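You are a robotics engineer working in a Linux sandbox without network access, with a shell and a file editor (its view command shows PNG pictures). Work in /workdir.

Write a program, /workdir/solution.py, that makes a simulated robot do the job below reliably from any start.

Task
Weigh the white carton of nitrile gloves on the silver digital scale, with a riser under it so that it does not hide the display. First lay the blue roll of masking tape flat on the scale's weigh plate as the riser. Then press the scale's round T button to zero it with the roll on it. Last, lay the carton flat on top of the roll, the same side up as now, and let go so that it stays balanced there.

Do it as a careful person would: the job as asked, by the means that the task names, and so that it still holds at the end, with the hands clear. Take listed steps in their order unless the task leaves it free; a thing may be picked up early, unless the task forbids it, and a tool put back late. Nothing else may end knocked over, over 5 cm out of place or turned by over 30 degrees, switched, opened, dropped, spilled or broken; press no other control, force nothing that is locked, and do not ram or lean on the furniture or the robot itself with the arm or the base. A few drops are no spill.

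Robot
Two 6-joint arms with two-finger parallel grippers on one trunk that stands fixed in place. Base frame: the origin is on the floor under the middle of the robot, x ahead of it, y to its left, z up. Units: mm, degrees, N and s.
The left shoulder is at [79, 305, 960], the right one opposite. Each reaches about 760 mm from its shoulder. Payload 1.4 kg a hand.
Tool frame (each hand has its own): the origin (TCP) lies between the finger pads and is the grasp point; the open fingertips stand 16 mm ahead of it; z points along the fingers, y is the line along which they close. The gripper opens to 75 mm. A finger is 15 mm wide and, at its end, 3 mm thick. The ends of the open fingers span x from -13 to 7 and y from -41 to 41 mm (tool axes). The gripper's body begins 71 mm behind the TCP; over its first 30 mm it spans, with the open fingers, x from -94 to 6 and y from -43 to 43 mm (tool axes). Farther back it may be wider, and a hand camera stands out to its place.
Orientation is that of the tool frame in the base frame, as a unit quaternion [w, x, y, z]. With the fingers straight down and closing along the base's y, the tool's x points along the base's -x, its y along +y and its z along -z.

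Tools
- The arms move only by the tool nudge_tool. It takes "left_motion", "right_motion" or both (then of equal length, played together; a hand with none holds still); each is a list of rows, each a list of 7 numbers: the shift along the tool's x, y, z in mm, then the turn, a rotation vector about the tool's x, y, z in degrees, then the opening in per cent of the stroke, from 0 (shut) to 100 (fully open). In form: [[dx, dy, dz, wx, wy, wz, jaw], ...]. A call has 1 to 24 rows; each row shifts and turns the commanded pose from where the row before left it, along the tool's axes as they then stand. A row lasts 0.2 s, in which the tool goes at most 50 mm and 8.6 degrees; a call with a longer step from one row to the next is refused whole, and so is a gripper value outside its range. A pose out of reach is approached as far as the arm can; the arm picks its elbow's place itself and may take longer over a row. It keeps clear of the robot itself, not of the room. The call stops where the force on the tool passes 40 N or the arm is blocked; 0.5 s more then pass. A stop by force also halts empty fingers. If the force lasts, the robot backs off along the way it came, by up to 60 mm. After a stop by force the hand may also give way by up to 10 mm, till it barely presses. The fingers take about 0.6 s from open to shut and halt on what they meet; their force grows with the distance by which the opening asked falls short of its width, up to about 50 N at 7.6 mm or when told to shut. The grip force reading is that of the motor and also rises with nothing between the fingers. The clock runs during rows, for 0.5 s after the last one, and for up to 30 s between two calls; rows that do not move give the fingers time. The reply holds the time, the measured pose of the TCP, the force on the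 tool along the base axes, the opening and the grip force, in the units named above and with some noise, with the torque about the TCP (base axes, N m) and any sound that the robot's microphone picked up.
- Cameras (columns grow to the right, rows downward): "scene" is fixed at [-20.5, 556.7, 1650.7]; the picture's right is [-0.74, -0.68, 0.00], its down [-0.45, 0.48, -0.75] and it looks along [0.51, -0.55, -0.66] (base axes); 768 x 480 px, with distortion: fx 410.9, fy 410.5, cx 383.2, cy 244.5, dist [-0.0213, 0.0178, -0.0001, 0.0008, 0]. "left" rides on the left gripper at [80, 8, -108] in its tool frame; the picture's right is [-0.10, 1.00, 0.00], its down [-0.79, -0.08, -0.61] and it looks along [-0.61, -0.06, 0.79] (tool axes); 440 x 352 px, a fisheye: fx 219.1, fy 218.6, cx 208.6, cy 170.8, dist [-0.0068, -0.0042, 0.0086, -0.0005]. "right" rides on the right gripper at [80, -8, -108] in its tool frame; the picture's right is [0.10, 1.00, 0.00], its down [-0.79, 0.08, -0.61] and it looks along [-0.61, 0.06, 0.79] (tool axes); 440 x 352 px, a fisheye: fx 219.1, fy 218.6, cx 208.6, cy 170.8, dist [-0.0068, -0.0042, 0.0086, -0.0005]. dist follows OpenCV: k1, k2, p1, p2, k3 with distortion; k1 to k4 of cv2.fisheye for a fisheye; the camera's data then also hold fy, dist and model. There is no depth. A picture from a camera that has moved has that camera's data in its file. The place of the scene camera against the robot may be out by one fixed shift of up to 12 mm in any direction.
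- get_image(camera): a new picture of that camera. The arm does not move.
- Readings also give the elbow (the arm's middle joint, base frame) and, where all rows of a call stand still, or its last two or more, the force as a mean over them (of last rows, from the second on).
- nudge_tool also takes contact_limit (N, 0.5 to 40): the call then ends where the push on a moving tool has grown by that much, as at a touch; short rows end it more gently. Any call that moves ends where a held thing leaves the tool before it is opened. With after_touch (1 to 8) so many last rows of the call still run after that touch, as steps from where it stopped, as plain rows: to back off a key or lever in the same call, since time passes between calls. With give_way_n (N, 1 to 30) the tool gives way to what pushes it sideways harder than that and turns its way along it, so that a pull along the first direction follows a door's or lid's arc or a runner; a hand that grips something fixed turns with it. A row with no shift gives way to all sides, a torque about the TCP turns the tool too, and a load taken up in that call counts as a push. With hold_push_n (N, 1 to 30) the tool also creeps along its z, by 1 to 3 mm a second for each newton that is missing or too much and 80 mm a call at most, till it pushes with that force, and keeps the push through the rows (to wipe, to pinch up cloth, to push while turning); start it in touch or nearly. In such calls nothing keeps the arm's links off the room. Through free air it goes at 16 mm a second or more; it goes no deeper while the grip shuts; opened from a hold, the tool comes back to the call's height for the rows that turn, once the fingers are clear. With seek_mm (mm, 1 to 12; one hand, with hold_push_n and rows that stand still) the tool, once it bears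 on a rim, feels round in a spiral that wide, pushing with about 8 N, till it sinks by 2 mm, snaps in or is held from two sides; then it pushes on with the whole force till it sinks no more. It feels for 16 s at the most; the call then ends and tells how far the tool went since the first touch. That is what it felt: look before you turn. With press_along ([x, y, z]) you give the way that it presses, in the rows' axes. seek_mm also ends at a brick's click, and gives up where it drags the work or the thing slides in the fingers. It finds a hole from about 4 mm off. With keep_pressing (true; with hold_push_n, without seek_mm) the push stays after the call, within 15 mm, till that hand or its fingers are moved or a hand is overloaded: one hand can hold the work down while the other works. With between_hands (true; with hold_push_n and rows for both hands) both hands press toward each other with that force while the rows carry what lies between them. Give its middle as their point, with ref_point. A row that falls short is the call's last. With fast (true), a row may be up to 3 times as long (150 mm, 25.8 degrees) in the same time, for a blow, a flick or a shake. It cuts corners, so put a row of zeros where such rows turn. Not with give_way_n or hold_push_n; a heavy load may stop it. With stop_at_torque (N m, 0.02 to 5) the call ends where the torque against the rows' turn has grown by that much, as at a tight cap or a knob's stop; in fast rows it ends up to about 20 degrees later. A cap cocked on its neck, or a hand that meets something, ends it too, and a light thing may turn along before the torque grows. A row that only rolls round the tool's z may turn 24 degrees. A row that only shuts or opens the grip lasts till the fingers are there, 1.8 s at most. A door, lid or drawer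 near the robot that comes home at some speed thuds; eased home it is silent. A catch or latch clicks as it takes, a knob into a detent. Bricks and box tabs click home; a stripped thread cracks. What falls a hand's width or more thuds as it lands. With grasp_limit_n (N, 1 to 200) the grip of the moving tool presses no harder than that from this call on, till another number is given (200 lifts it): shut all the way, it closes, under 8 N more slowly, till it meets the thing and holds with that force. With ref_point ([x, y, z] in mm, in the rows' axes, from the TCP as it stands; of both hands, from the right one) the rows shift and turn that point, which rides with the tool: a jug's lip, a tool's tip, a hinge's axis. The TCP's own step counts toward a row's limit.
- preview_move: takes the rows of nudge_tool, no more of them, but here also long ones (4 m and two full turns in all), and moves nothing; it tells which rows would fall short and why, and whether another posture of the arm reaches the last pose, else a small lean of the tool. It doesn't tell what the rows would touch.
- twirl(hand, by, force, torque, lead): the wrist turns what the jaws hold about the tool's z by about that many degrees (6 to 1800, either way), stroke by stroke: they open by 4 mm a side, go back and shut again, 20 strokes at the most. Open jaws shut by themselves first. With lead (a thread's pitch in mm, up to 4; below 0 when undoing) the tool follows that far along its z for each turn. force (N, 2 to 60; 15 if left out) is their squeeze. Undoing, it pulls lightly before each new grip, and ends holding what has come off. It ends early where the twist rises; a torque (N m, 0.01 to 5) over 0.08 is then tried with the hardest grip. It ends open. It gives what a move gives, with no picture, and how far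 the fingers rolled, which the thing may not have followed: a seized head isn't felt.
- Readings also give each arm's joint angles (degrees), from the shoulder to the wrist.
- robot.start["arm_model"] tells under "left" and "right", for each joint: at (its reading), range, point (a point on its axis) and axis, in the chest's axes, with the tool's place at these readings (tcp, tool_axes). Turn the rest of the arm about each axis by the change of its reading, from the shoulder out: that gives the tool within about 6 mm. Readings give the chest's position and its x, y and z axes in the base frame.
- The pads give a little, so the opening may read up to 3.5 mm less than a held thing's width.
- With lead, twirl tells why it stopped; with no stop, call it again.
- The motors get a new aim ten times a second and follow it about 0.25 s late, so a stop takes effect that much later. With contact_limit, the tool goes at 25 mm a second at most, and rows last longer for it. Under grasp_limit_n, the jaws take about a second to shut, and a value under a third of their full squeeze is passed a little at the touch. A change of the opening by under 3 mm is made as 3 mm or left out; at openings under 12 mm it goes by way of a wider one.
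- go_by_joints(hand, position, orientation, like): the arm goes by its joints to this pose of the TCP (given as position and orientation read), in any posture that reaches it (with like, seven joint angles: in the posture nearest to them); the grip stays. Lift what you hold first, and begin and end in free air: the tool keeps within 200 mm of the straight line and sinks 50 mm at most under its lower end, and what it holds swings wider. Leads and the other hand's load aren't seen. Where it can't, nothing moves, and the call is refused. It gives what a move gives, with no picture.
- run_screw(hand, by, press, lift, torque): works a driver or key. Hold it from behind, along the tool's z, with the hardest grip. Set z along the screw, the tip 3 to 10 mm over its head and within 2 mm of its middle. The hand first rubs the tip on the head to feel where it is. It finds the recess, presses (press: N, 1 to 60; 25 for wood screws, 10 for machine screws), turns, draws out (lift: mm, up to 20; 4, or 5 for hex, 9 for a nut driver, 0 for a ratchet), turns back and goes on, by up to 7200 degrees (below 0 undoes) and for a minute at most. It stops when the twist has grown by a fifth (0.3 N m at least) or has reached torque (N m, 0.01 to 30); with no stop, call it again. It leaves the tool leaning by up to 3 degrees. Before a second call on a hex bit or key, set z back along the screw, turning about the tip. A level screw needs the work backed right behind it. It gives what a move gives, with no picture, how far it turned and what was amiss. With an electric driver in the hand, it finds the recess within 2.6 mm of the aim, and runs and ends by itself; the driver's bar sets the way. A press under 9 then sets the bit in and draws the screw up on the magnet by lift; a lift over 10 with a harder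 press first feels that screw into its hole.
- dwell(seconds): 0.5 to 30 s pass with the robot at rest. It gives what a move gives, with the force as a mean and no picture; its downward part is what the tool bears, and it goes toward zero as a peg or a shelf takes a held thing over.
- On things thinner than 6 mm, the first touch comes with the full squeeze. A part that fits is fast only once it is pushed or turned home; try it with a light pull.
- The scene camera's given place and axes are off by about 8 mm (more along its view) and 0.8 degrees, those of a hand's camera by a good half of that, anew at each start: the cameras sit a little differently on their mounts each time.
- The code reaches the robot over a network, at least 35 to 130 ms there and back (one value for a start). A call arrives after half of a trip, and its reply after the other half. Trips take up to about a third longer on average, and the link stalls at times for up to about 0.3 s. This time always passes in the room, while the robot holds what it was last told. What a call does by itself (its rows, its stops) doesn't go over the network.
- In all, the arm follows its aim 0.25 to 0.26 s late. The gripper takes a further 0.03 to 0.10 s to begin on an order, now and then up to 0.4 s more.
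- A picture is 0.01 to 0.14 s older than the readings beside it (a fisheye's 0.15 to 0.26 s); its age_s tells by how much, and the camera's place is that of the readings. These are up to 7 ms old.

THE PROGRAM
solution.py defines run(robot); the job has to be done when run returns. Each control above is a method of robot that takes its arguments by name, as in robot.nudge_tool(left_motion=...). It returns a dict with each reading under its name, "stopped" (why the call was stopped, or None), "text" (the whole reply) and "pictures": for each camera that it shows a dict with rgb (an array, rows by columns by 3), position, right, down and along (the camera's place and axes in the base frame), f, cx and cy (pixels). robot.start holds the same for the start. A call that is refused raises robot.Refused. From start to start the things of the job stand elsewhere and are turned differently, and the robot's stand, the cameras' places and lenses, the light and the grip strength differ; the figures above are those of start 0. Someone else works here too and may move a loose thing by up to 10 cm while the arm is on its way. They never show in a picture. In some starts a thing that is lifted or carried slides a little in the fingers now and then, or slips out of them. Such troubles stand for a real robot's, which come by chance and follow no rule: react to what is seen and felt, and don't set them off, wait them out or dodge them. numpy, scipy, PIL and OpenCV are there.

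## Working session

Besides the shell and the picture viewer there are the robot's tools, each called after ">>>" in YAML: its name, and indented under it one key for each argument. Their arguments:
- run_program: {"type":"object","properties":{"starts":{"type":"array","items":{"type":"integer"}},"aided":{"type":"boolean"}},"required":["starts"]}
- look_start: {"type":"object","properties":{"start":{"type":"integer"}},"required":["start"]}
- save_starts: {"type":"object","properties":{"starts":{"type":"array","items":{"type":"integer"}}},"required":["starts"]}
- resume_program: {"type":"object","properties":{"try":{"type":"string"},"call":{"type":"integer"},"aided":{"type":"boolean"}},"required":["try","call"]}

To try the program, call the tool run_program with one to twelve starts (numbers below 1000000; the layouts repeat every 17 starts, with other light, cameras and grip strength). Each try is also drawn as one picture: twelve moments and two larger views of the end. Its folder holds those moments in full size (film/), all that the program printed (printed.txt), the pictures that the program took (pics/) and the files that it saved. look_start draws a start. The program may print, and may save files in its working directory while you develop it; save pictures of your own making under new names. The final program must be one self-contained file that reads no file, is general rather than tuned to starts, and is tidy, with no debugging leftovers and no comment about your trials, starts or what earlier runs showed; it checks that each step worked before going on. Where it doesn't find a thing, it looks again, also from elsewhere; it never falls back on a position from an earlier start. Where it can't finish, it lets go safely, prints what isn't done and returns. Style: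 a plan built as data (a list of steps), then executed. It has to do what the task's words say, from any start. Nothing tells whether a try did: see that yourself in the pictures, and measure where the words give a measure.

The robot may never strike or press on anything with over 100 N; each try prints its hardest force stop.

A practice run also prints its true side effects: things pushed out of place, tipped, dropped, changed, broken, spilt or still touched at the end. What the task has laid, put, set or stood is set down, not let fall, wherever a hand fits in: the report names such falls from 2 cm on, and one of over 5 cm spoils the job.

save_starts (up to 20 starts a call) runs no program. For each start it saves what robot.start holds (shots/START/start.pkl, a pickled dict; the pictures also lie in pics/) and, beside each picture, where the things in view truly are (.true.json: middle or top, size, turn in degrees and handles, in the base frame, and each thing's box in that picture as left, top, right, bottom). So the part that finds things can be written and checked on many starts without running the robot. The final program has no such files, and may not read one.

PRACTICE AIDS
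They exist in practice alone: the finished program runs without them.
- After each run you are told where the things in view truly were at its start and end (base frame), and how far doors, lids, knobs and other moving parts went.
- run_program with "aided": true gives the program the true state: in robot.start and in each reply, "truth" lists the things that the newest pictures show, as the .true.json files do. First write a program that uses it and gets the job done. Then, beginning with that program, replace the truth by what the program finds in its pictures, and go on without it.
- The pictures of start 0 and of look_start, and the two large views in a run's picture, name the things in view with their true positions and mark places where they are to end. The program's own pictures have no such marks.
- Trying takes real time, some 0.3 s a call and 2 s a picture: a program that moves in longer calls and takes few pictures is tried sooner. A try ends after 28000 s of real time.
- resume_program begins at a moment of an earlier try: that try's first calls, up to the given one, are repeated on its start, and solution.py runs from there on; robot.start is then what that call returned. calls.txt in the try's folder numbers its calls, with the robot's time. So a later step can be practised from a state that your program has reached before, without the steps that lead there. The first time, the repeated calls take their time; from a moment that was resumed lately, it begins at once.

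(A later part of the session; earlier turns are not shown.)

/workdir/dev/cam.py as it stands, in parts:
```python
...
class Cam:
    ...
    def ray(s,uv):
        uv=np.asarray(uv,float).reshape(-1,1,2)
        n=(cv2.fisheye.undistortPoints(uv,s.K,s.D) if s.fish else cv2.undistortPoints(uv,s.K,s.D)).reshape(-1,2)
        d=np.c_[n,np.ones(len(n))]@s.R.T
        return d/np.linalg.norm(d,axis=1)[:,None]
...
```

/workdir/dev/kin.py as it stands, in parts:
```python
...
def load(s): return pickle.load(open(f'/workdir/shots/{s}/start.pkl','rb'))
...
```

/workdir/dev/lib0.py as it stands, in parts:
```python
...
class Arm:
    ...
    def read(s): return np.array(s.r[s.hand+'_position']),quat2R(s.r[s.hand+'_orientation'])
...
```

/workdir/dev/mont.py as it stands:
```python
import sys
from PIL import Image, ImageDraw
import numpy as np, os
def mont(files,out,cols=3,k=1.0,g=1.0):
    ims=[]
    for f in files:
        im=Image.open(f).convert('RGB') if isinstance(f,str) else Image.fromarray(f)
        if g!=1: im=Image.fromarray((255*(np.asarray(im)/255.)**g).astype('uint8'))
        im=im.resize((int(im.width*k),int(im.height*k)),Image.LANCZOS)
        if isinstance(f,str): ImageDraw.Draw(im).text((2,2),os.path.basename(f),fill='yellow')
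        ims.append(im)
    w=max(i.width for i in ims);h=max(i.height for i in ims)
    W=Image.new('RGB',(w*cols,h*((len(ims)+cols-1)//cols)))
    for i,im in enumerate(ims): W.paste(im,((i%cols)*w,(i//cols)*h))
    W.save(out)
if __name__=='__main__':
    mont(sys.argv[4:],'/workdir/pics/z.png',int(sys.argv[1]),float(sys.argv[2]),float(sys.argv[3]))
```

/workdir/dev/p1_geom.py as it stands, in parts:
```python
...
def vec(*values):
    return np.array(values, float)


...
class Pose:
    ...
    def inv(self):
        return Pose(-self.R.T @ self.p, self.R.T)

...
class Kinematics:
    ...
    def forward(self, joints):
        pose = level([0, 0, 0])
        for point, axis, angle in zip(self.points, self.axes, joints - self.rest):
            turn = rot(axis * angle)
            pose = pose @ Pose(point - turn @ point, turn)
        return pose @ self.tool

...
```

```bash
cd /workdir; d=$(ls -d runs/*start16 | tail -1); cat $d/printed.txt | head -3; timeout 60 python3 -c "
import pickle,numpy as np
np.set_printoptions(suppress=True,linewidth=150,precision=2)
rec=pickle.load(open('$d/rec.pkl','rb'))
for i,(t,qc,qm,st) in enumerate(rec):
    if i<54 or not('step' in t and i%2) and i<80: print(t.ljust(9),qc[1].round(1),(qc-qm).round(1),np.round(st['right_contact_force']))
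"
```

```text
up        3.1 [-0.4 -0.5 -0.4  0.1 -0.3 -0.6] [-2.  2. -3.]
via       -17.3 [ 0.1 -0.1 -0.4 -0.6  0.1  0.2] [-0. -3. -6.]
A         -5.9 [ 0.3  0.3  0.4 -0.3 -0.2 -0.2] [-1. -2.  0.]
A still   -5.9 [ 0.4  0.4  0.3 -0.2  0.1 -0.2] [ 0. -1.  1.]
A jaw     -5.9 [ 0.2  0.2  0.3 -0.1  0.2 -0.2] [-1. -0.  2.]
A jaw     -5.9 [ 0.1  0.1  0.3 -0.2 -0.  -0.3] [-1. -1. -1.]
A step    -6.3 [ 0.2 -0.3  0.4  0.3 -0.1  0.2] [2. 1. 2.]
A step    -6.7 [ 0.3 -0.6  0.6  0.3  0.2  0.3] [2. 1. 1.]
A step    -7.1 [ 0.4 -0.7  0.7  0.1  0.3  0.5] [6. 3. 3.]
A step    -7.5 [ 0.4 -0.6  0.5  0.4  0.5  0.5] [3. 1. 2.]
A step    -7.9 [ 0.4 -0.7  0.4  0.3  0.3  0.6] [4. 5. 3.]
A step    -8.3 [ 0.4 -0.6  0.4  0.4  0.3  0.5] [ 3.  3. -0.]
A step    -8.7 [ 0.4 -0.5  0.6 -0.2  0.4  0.7] [3. 1. 0.]
A step    -9.1 [ 0.5 -0.5  0.4  0.4  0.6  0.8] [3. 2. 2.]
A step    -8.7 [ 0.2 -0.1 -0.  -0.1  0.4  0.5] [ 1. -1. -1.]
A step    -8.3 [ 0.1  0.2 -0.3 -0.5  0.1  0. ] [-2. -1. -2.]
A step    -7.9 [-0.3  0.3 -0.4 -0.5 -0.2  0. ] [-0. -0. -0.]
A step    -7.5 [-0.2  0.5 -0.4 -1.  -0.2 -0.1] [-3. -2. -3.]
A step    -7.1 [-0.1  0.5 -0.5 -0.3 -0.2 -0.3] [-3. -1. -0.]
A step    -6.7 [-0.2  0.4 -0.6 -0.6 -0.3 -0.5] [-3. -2. -2.]
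A step    -6.3 [-0.3  0.3 -0.6 -0.6 -0.5 -0.1] [-4. -1. -4.]
A step    -5.9 [-0.2  0.4 -0.6 -0.1 -0.4 -0.4] [-2. -1. -2.]
A step    -5.5 [-0.1  0.2 -0.3 -0.7 -0.4 -0.9] [-4. -2. -2.]
A step    -5.1 [ 0.   0.4 -0.6 -0.3  0.1 -0.5] [-5. -3. -3.]
A step    -4.7 [-0.   0.4 -0.8  0.  -0.  -0.1] [-3. -1. -2.]
A step    -4.3 [-0.1  0.2 -0.3 -0.5 -0.2 -0.5] [-5. -3. -4.]
A step    -4.7 [ 0.2 -0.1  0.2 -0.3  0.2 -0.1] [-2. -1. -2.]
A step    -5.1 [ 0.4 -0.5  0.5  0.2  0.4  0.3] [2. 1. 2.]
A step    -5.5 [ 0.5 -0.5  0.3  0.5  0.8  0.3] [ 1. -1.  0.]
A step    -5.9 [ 0.3 -0.7  0.6 -0.2  0.3  0.3] [5. 4. 2.]
A step    -6.3 [ 0.3 -0.6  0.7  0.   0.2  0.4] [5. 2. 2.]
A step    -6.7 [ 0.4 -0.7  0.6  0.1  0.4  0.5] [ 2.  1. -2.]
A step    -7.1 [ 0.2 -0.5  0.2  0.5  0.2  0.6] [4. 3. 2.]
A step    -7.5 [ 0.1 -0.4  0.   0.9  0.   0.6] [4. 3. 2.]
A dither  -7.9 [ 0.1 -0.4  0.2  0.1  0.1  0.4] [ 0. -1. -0.]
A dither  -4.3 [-0.1  0.9 -0.6 -1.1  0.1 -0.1] [-6. -2. -3.]
A dither  -7.2 [ 0.2 -0.6  0.4  0.2  0.1  0.4] [ 3.  1. -2.]
A dither  -4.9 [ 0.1  0.7 -0.8 -0.4  0.4 -0.3] [-5. -3. -4.]
A dither  -6.7 [ 0.2 -0.7  0.3  0.5 -0.1  0.4] [4. 2. 2.]
A dither  -5.3 [-0.3  0.5 -0.5 -0.4 -0.5 -0.2] [-3. -1.  0.]
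A dither  -6.3 [ 0.2 -0.5  0.5 -0.  -0.1  0.3] [ 2.  1. -3.]
A dither  -5.7 [-0.1  0.1 -0.  -0.5 -0.5  0.1] [-1. -2. -1.]
A dither  -5.9 [-0.1 -0.2  0.2 -0.2 -0.5  0.3] [ 0. -1. -1.]
A back    -7.9 [ 0.  -0.7  0.6  0.1 -0.1  0.2] [4. 2. 2.]
A back    -9.9 [ 0.3 -0.7  0.6 -0.2  0.2  0. ] [ 1.  0. -2.]
A back    -11.9 [ 0.3 -0.6  0.8  0.   0.2  0.1] [6. 2. 4.]
A back    -13.9 [ 0.3 -0.5  0.7  0.2  0.4  0.2] [4. 3. 2.]
A back    -15.8 [ 0.2 -0.5  0.6  0.2  0.1  0.2] [3. 2. 1.]
A back    -17.8 [ 0.3 -0.4  0.3  0.4  0.2  0.3] [4. 3. 3.]
A fwd     -15.8 [-0.3  0.3 -0.9 -0.1 -0.3  0.2] [-4. -3. -4.]
A fwd     -13.9 [-0.1  0.4 -0.7 -0.6 -0.3  0.2] [-3. -2. -2.]
A fwd     -11.9 [-0.2  0.5 -1.1 -0.4 -0.3  0.1] [-3. -2. -3.]
A fwd     -9.9 [-0.2  0.5 -0.9 -0.4 -0.3  0.1] [-6. -4. -5.]
A fwd     -7.9 [-0.2  0.2 -0.5 -0.5 -0.4  0. ] [-4. -2. -3.]
A fwd     -5.9 [-0.2  0.1 -0.3 -0.6 -0.3 -0.1] [-6. -3. -5.]
via       -17.3 [-0.5 -1.   0.1  0.1 -0.1  0.3] [ 1. -1. -2.]
B         37.9 [-0.2  1.2 -1.4 -0.1 -0.3 -0.1] [-6. -1. -3.]
B still   37.9 [-0.1  1.2 -1.3 -0.2 -0.3 -0.1] [-6. -4. -5.]
B jaw     37.9 [-0.1  0.7 -0.9  0.1 -0.4 -0.2] [4. 2. 2.]
B jaw     37.9 [-0.2  0.9 -1.   0.2 -0.4 -0.2] [-4. -1. -3.]
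B step    37.5 [ 0.2  0.4 -1.   0.6  0.1  0.2] [-6. -3. -3.]
B step    36.7 [ 0.2 -0.4 -0.6  0.3 -0.1  0.1] [-4. -4. -4.]
B step    35.9 [ 0.5 -0.5 -0.6  0.5  0.6  0.6] [7. 2. 3.]
B step    35.1 [ 0.4 -0.7 -0.1 -0.1  0.3  0.2] [-1. -1. -2.]
B step    35.1 [ 0.1  0.1 -0.3 -0.3  0.1 -0. ] [-3. -2. -3.]
B step    35.9 [-0.1  0.3  0.4 -0.8 -0.  -0.1] [-8. -3. -5.]
B step    36.7 [-0.2  0.1  1.1 -1.1 -0.4 -0.6] [2. 2. 3.]
B step    37.5 [-0.2  0.2  0.2 -0.2 -0.3 -0.2] [2. 2. 2.]
B step    38.3 [-0.1  0.3  0.8 -0.7 -0.3 -0.3] [-1. -1.  1.]
B step    39.1 [-0.2  0.4  0.2 -0.6 -0.4 -0.4] [-6. -3. -3.]
```

```bash
cd /workdir/dev
cat > t5.py <<'EOF'
from tex1 import *
S=load(0)
def q2R(q): return Rotation.from_quat([q[1],q[2],q[3],q[0]]).as_matrix()
T=Pose(vec(*S['left_position']),q2R(S['left_orientation']));c=Cam(S['pictures']['left']);c.t=T.inv()(c.t)-[1,3,2];c.R=T.R.T@c.R
def px(u,v): return [(u+.5)/2.5-.5+60,(v+.5)/2.5-.5+120]
for y,pts in((-37.5,[(243,68),(248,95),(249,200),(250,290),(252,365)]),(37.5,[(518,46),(520,90),(531,190),(544,292)])):
    d=c.ray([px(*p) for p in pts]);print((c.t+d*((y-c.t[1])/d[:,1])[:,None]).round(1))
for pts in([(232,66),(203,112),(130,195),(62,270),(48,295)],[(530,43),(568,88),(640,148),(712,212),(745,286)]):
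    d=c.ray([px(*p) for p in pts]);print((c.t+d*((7-c.t[0])/d[:,0])[:,None]).round(1).tolist())
T=np.load('sideT.npy');xs=np.arange(-120,120.1,.5);ys=np.arange(45,-45.1,-.5)
for x in(-95,-50,0,50,65,95):
    col=T[:,abs(xs-x)<4].mean(1);w=(abs(ys-31)<2.2);lo=(ys<-20)&(ys>-29)
    print(x,'top line',(ys[w]*col[w]**3).sum()/(col[w]**3).sum(),'band top',np.interp(.42,np.maximum.accumulate(col[lo]),ys[lo]))
m=(T>.45)&(abs(xs)<100)[None]
for a,b in((-14,8.5),(11,28)):
    mm=m&((ys>a)&(ys<b))[:,None];print(xs[mm.any(0)][[0,-1]],ys[mm.any(1)][[0,-1]])
EOF
timeout 100 python3 t5.py
```

```text
[[  6.  -37.5  15.9]
 [ -1.7 -37.5  14.1]
 [-19.9 -37.5  -9. ]
 [-33.1 -37.5 -29. ]
 [-43.4 -37.5 -45.8]]
[[  4.9  37.5  17.3]
 [ -6.1  37.5  12.3]
 [-24.4  37.5  -8.3]
 [-37.5  37.5 -32.5]]
[[7.0, -40.5, 16.0], [7.0, -43.5, -5.0], [7.0, -53.4, -33.4], [7.0, -62.3, -54.1], [7.0, -63.1, -60.3]]
[[7.0, 40.2, 15.0], [7.0, 44.2, -7.1], [7.0, 53.6, -30.4], [7.0, 61.6, -50.3], [7.0, 60.6, -67.6]]
-95 top line 31.064024292388723 band top -25.144621022451915
-50 top line 31.251056154384322 band top -25.072338994406863
0 top line 30.975402185675957 band top -25.430499274097954
50 top line 30.693896095452313 band top -25.454010228207583
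65 top line 30.663760910320697 band top -25.471364515347304
95 top line 31.333533032808024 band top -25.588641308047414
[-85.  88.] [  7.5 -11.5]
[-37.   38.5] [25.5 11.5]
```

```bash
cd /workdir/dev; cat > t6.py <<'EOF'
import numpy as np,cv2
T=np.load('sideT.npy')
def word(x0,x1,y0,y1,c):
    nx,ny=round((x1-x0)/c),round((y1-y0)/c);k=6
    X,Y=np.meshgrid(x0+(np.arange(nx*k)+.5)*c/k,y1-(np.arange(ny*k)+.5)*c/k)
    w=1-0.00008*X;Xo=X/w+.7;Yo=Y/w-.003*X
    a=cv2.remap(T,((Xo+120)*2).astype('f4'),((45-Yo)*2).astype('f4'),cv2.INTER_LINEAR)
    lo=np.where((X>-72)&(X<-35),.25,.1);a=np.clip((a-lo)/(.72-lo),0,1);a=np.clip((a-.5)*1.5+.5,0,1)
    a=a.reshape(ny,k,nx,k).mean((1,3))
    return '\n'.join(''.join(' .+#'[int(round(v*3))] for v in r).rstrip() for r in a)
a=word(-87.5,87.5,-12.25,8.75,1.75);b=word(-38.5,38.5,10.5,26.25,1.75)
open('words.txt','w').write(f'PRODUCT = """\n{a}\n"""\nBRAND = """\n{b}\n"""\n');print(open('words.txt').read())
EOF
timeout 60 python3 t6.py
```

```text
PRODUCT = """
            ..                .
           .##.              ##+ .++                    ..    .++
.#+    +#.  ++   ..          +#. .##                 .+####+  .##
+##+   ##.      .##.          .  .##                +#######. .##
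+###+  ##.  ++ .####+ .++++. .+. .##   .+##+       .##+.  .+  .##   .+##+  .++   .++  ++#+.   .+##+.
+####+.##.  ## .####+ .####+ +#+ .##  .#####+      +##.       .##  +###### .##.  ##. ######. .###++
+########.  ##  .##.  .###.  +#+ .##  ##+  ##+     +##    ..  .##  ##+ .##+ +#+ .## +##  +#+++##+.
+##+#####.  ##  .##.  .##.   +#+ .##..###++##+     +##    +#+ .## .##.  +## .##.+#+ +##++##+..####+
+##..####.  ##. .##.  .##.   +#+ .##..###++++.     .##.   +#+ .## .##.  +#+  #####  +##....   ..+##+
+##  .###.  ##. .##+  .##.   +#+ .##. +##....       +##+.+##+ .##  ##+.+##+  +###+  .##+...  ..++##+
+##   .##.  ##.  +###..##.   +#+ .##. .######       .+######. .##  .#####+    ###.   +#####. +####+.
.+.    .+   .+   .+++  ++.   .+.  ++    .+++.         .++++.   ++    +++.     .+.     ..+..   ....
"""
BRAND = """
                                         .+.
.+   ++                           .#.    .#+
.#+ .#+  ..     ..    .           .#.     .
 +#+#+  +###. .###+ .###+  +####. .#..## .#.
  ###. +#+.##.+#..   ..+#. +#++#+ .#+##. .#.
  +#+  +#  +#..###. .++##+ +#  ## .###+  .#.
  .#.  +#. +#. ..##.+#.+#+ +#  ## .####. .#.
  .#.  .####+ +###+ +#+##+ +#  ## .#..## .#.
   .     ...   ...   ..... ..  ..  .  ... ..
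"""
```

```bash
cd /workdir; ls -la . dev runs | head -100; cat dev/p1_geom.py
```

```text
.:
total 44
drwxr-xr-x  7 agent agent 4096 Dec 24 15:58 .
drwxr-xr-x 22 root  root  4096 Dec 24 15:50 ..
drwxr-xr-x  2 agent agent 4096 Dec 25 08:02 dev
drwxr-xr-x  2 agent agent 4096 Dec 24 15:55 pics
drwxr-xr-x 13 agent agent 4096 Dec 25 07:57 runs
drwxr-xr-x 59 agent agent 4096 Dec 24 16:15 shots
-rw-r--r--  1 agent agent 9402 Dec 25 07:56 solution.py
drwxr-xr-x  3 agent agent 4096 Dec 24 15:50 start0

dev:
total 732
drwxr-xr-x 2 agent agent   4096 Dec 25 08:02 .
drwxr-xr-x 7 agent agent   4096 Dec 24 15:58 ..
-rw-r--r-- 1 agent agent   2294 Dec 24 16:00 cam.py
-rw-r--r-- 1 agent agent  33055 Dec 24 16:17 cartonposes.pkl
-rw-r--r-- 1 agent agent    867 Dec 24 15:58 e1.py
-rw-r--r-- 1 agent agent   1394 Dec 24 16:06 e2.py
-rw-r--r-- 1 agent agent   1505 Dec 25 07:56 e3.py
-rw-r--r-- 1 agent agent    470 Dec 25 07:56 guard.py
-rw-r--r-- 1 agent agent   1997 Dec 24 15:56 kin.py
-rw-r--r-- 1 agent agent   1942 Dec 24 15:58 lib0.py
-rw-r--r-- 1 agent agent   2294 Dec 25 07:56 lib1.py
-rw-r--r-- 1 agent agent   2094 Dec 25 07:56 mock.py
-rw-r--r-- 1 agent agent    827 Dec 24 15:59 mont.py
-rw-r--r-- 1 agent agent   5133 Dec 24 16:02 p1_geom.py
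-rw-r--r-- 1 agent agent    937 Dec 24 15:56 reach.py
-rw-r--r-- 1 agent agent 261311 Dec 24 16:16 side0.npy
-rw-r--r-- 1 agent agent 348372 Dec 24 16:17 sideT.npy
-rw-r--r-- 1 agent agent   1158 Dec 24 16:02 t1.py
-rw-r--r-- 1 agent agent   1401 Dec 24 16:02 t2.py
-rw-r--r-- 1 agent agent    297 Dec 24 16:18 t3.py
-rw-r--r-- 1 agent agent    177 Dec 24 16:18 t4.py
-rw-r--r-- 1 agent agent   1158 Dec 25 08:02 t5.py
-rw-r--r-- 1 agent agent    734 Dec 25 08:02 t6.py
-rw-r--r-- 1 agent agent   1470 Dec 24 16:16 tex1.py
-rw-r--r-- 1 agent agent   2962 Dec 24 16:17 tex2.py
-rw-r--r-- 1 agent agent   1470 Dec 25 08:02 words.txt

runs:
total 52
drwxr-xr-x 13 agent agent 4096 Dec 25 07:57 .
drwxr-xr-x  7 agent agent 4096 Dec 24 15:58 ..
drwxr-xr-x  4 agent agent 4096 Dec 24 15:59 002_start0
drwxr-xr-x  4 agent agent 4096 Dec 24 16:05 003_start2
drwxr-xr-x  4 agent agent 4096 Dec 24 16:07 004_start14
drwxr-xr-x  4 agent agent 4096 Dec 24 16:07 004_start16
drwxr-xr-x  4 agent agent 4096 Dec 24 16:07 004_start3
drwxr-xr-x  4 agent agent 4096 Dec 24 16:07 004_start4
drwxr-xr-x  4 agent agent 4096 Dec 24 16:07 004_start6
drwxr-xr-x  4 agent agent 4096 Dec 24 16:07 004_start8
drwxr-xr-x  4 agent agent 4096 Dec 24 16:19 007_start11
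drwxr-xr-x  4 agent agent 4096 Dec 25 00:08 008_start16
drwxr-xr-x  4 agent agent 4096 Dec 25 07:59 009_start16
import math
from dataclasses import dataclass, replace

import cv2
import numpy as np
from scipy import ndimage
from scipy.optimize import least_squares
from scipy.spatial.transform import Rotation

UP = np.array([0.0, 0.0, 1.0])


# ---------------------------------------------------------------- geometry

def vec(*values):
    return np.array(values, float)


def unit(v):
    return v / np.linalg.norm(v, axis=-1, keepdims=True)


def rot(rotvec):
    """Rotation matrix of a rotation vector in degrees."""
    return cv2.Rodrigues(np.radians(np.asarray(rotvec, float)))[0]


def rotvec(matrix):
    return np.degrees(Rotation.from_matrix(matrix).as_rotvec())


def rot_z(angle):
    return rot([0, 0, angle])


def heading(v):
    return math.degrees(math.atan2(v[1], v[0]))


def wrap(angle, period=360):
    return (angle + period / 2) % period - period / 2


def angle_about(axis, a, b):
    """Turn about the axis that takes direction a towards direction b."""
    a, b = a - axis * (a @ axis), b - axis * (b @ axis)
    return math.degrees(math.atan2(axis @ np.cross(a, b), a @ b))


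def turn_between(a, b):
    """Smallest rotation that takes unit vector a to unit vector b."""
    axis = np.cross(a, b)
    sine = np.linalg.norm(axis)
    return rot(axis / max(sine, 1e-9) * math.degrees(math.atan2(sine, a @ b)))


def flat_distance(a, b):
    return math.hypot(a[0] - b[0], a[1] - b[1])


@dataclass
class Pose:
    p: np.ndarray
    R: np.ndarray

    def __matmul__(self, other):
        return Pose(self.p + self.R @ other.p, self.R @ other.R)

    def __call__(self, points):
        return np.asarray(points, float) @ self.R.T + self.p

    def inv(self):
        return Pose(-self.R.T @ self.p, self.R.T)

    def shifted(self, shift):
        return Pose(self.p + shift, self.R)

    def turned(self, turn, pivot):
        return Pose(pivot + turn @ (self.p - pivot), turn @ self.R)

    @property
    def yaw(self):
        return heading(self.R[:, 0])


def level(position, yaw=0.0):
    return Pose(np.array(position, float), rot_z(yaw))


def attitude(azimuth, tilt, roll=0.0):
    """Tool axes with the fingers tilted from straight down towards the azimuth."""
    return rot_z(azimuth) @ rot([0, -tilt, 0]) @ np.diag([-1.0, 1.0, -1.0]) @ rot_z(roll)


class Kinematics:
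    """One arm: a turning base, three joints that pitch in one plane, wrist yaw and wrist roll."""

    JOINTS = [0, 1, 3, 4, 5, 6]

    def __init__(self, start, hand):
        model = start["arm_model"][hand]
        chest = Pose(vec(*start["chest position"]), np.array(start["chest axes"], float).T)
        self.rest = vec(*model["at"])[self.JOINTS]
        self.range = np.array(model["range"], float)[self.JOINTS]
        self.points = chest(model["point"])[self.JOINTS]
        self.axes = unit(np.array(model["axis"], float)[self.JOINTS] @ chest.R.T)
        self.tool = chest @ Pose(vec(*model["tcp"]), rot(rotvec(np.array(model["tool_axes"], float).T)))
        self.base = self.points[0]
        wrist = self.points[5] + self.axes[5] * ((self.points[4] - self.points[5]) @ self.axes[5])
        self.wrist = self.tool.inv()(wrist)
        self.ahead = np.cross(self.axes[1], UP)
        # In the arm's plane a point is the complex number reach + i * height.
        chain = [complex((p - self.base) @ self.ahead, p[2]) for p in (*self.points[1:4], wrist)]
        self.shoulder, self.links = chain[0], np.diff(chain)

    def forward(self, joints):
        pose = level([0, 0, 0])
        for point, axis, angle in zip(self.points, self.axes, joints - self.rest):
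            turn = rot(axis * angle)
            pose = pose @ Pose(point - turn @ point, turn)
        return pose @ self.tool

    def inverse(self, pose):
        """Joint angles, and the slack: degrees to the nearest joint limit or mm to full stretch."""
        wrist = pose(self.wrist)
        ahead = unit((wrist - self.base) * [1, 1, 0])
        last = complex(pose.R[:, 2] @ ahead, pose.R[2, 2])
        upper, fore, short = np.abs(self.links)
        span = complex((wrist - self.base) @ ahead, wrist[2]) - short * last / max(abs(last), 1e-9) - self.shoulder
        lift = math.acos(np.clip((upper ** 2 + abs(span) ** 2 - fore ** 2) / (2 * upper * abs(span)), -1, 1))
        first = upper * np.exp(1j * (np.angle(span) + lift))
        pitch = -np.angle(np.array([first, span - first, last]) / self.links, deg=True)
        change = [angle_about(self.axes[0], self.ahead, ahead), *wrap(np.diff(pitch, prepend=0))]
        left = (rot(self.axes[0] * change[0]) @ rot(self.axes[1] * pitch[2])).T @ pose.R @ self.tool.R.T
        change.append(angle_about(self.axes[4], self.axes[5], left @ self.axes[5]))
        left = rot(self.axes[4] * change[4]).T @ left
        change.append(angle_about(self.axes[5], self.axes[4], left @ self.axes[4]))
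        joints = self.rest + change
        joints[5] = wrap(joints[5])
        slack = min((joints - self.range[:, 0]).min(), (self.range[:, 1] - joints).min(), upper + fore - abs(span))
        return joints, slack

    def slack(self, *poses):
        return min(self.inverse(pose)[1] for pose in poses)
```

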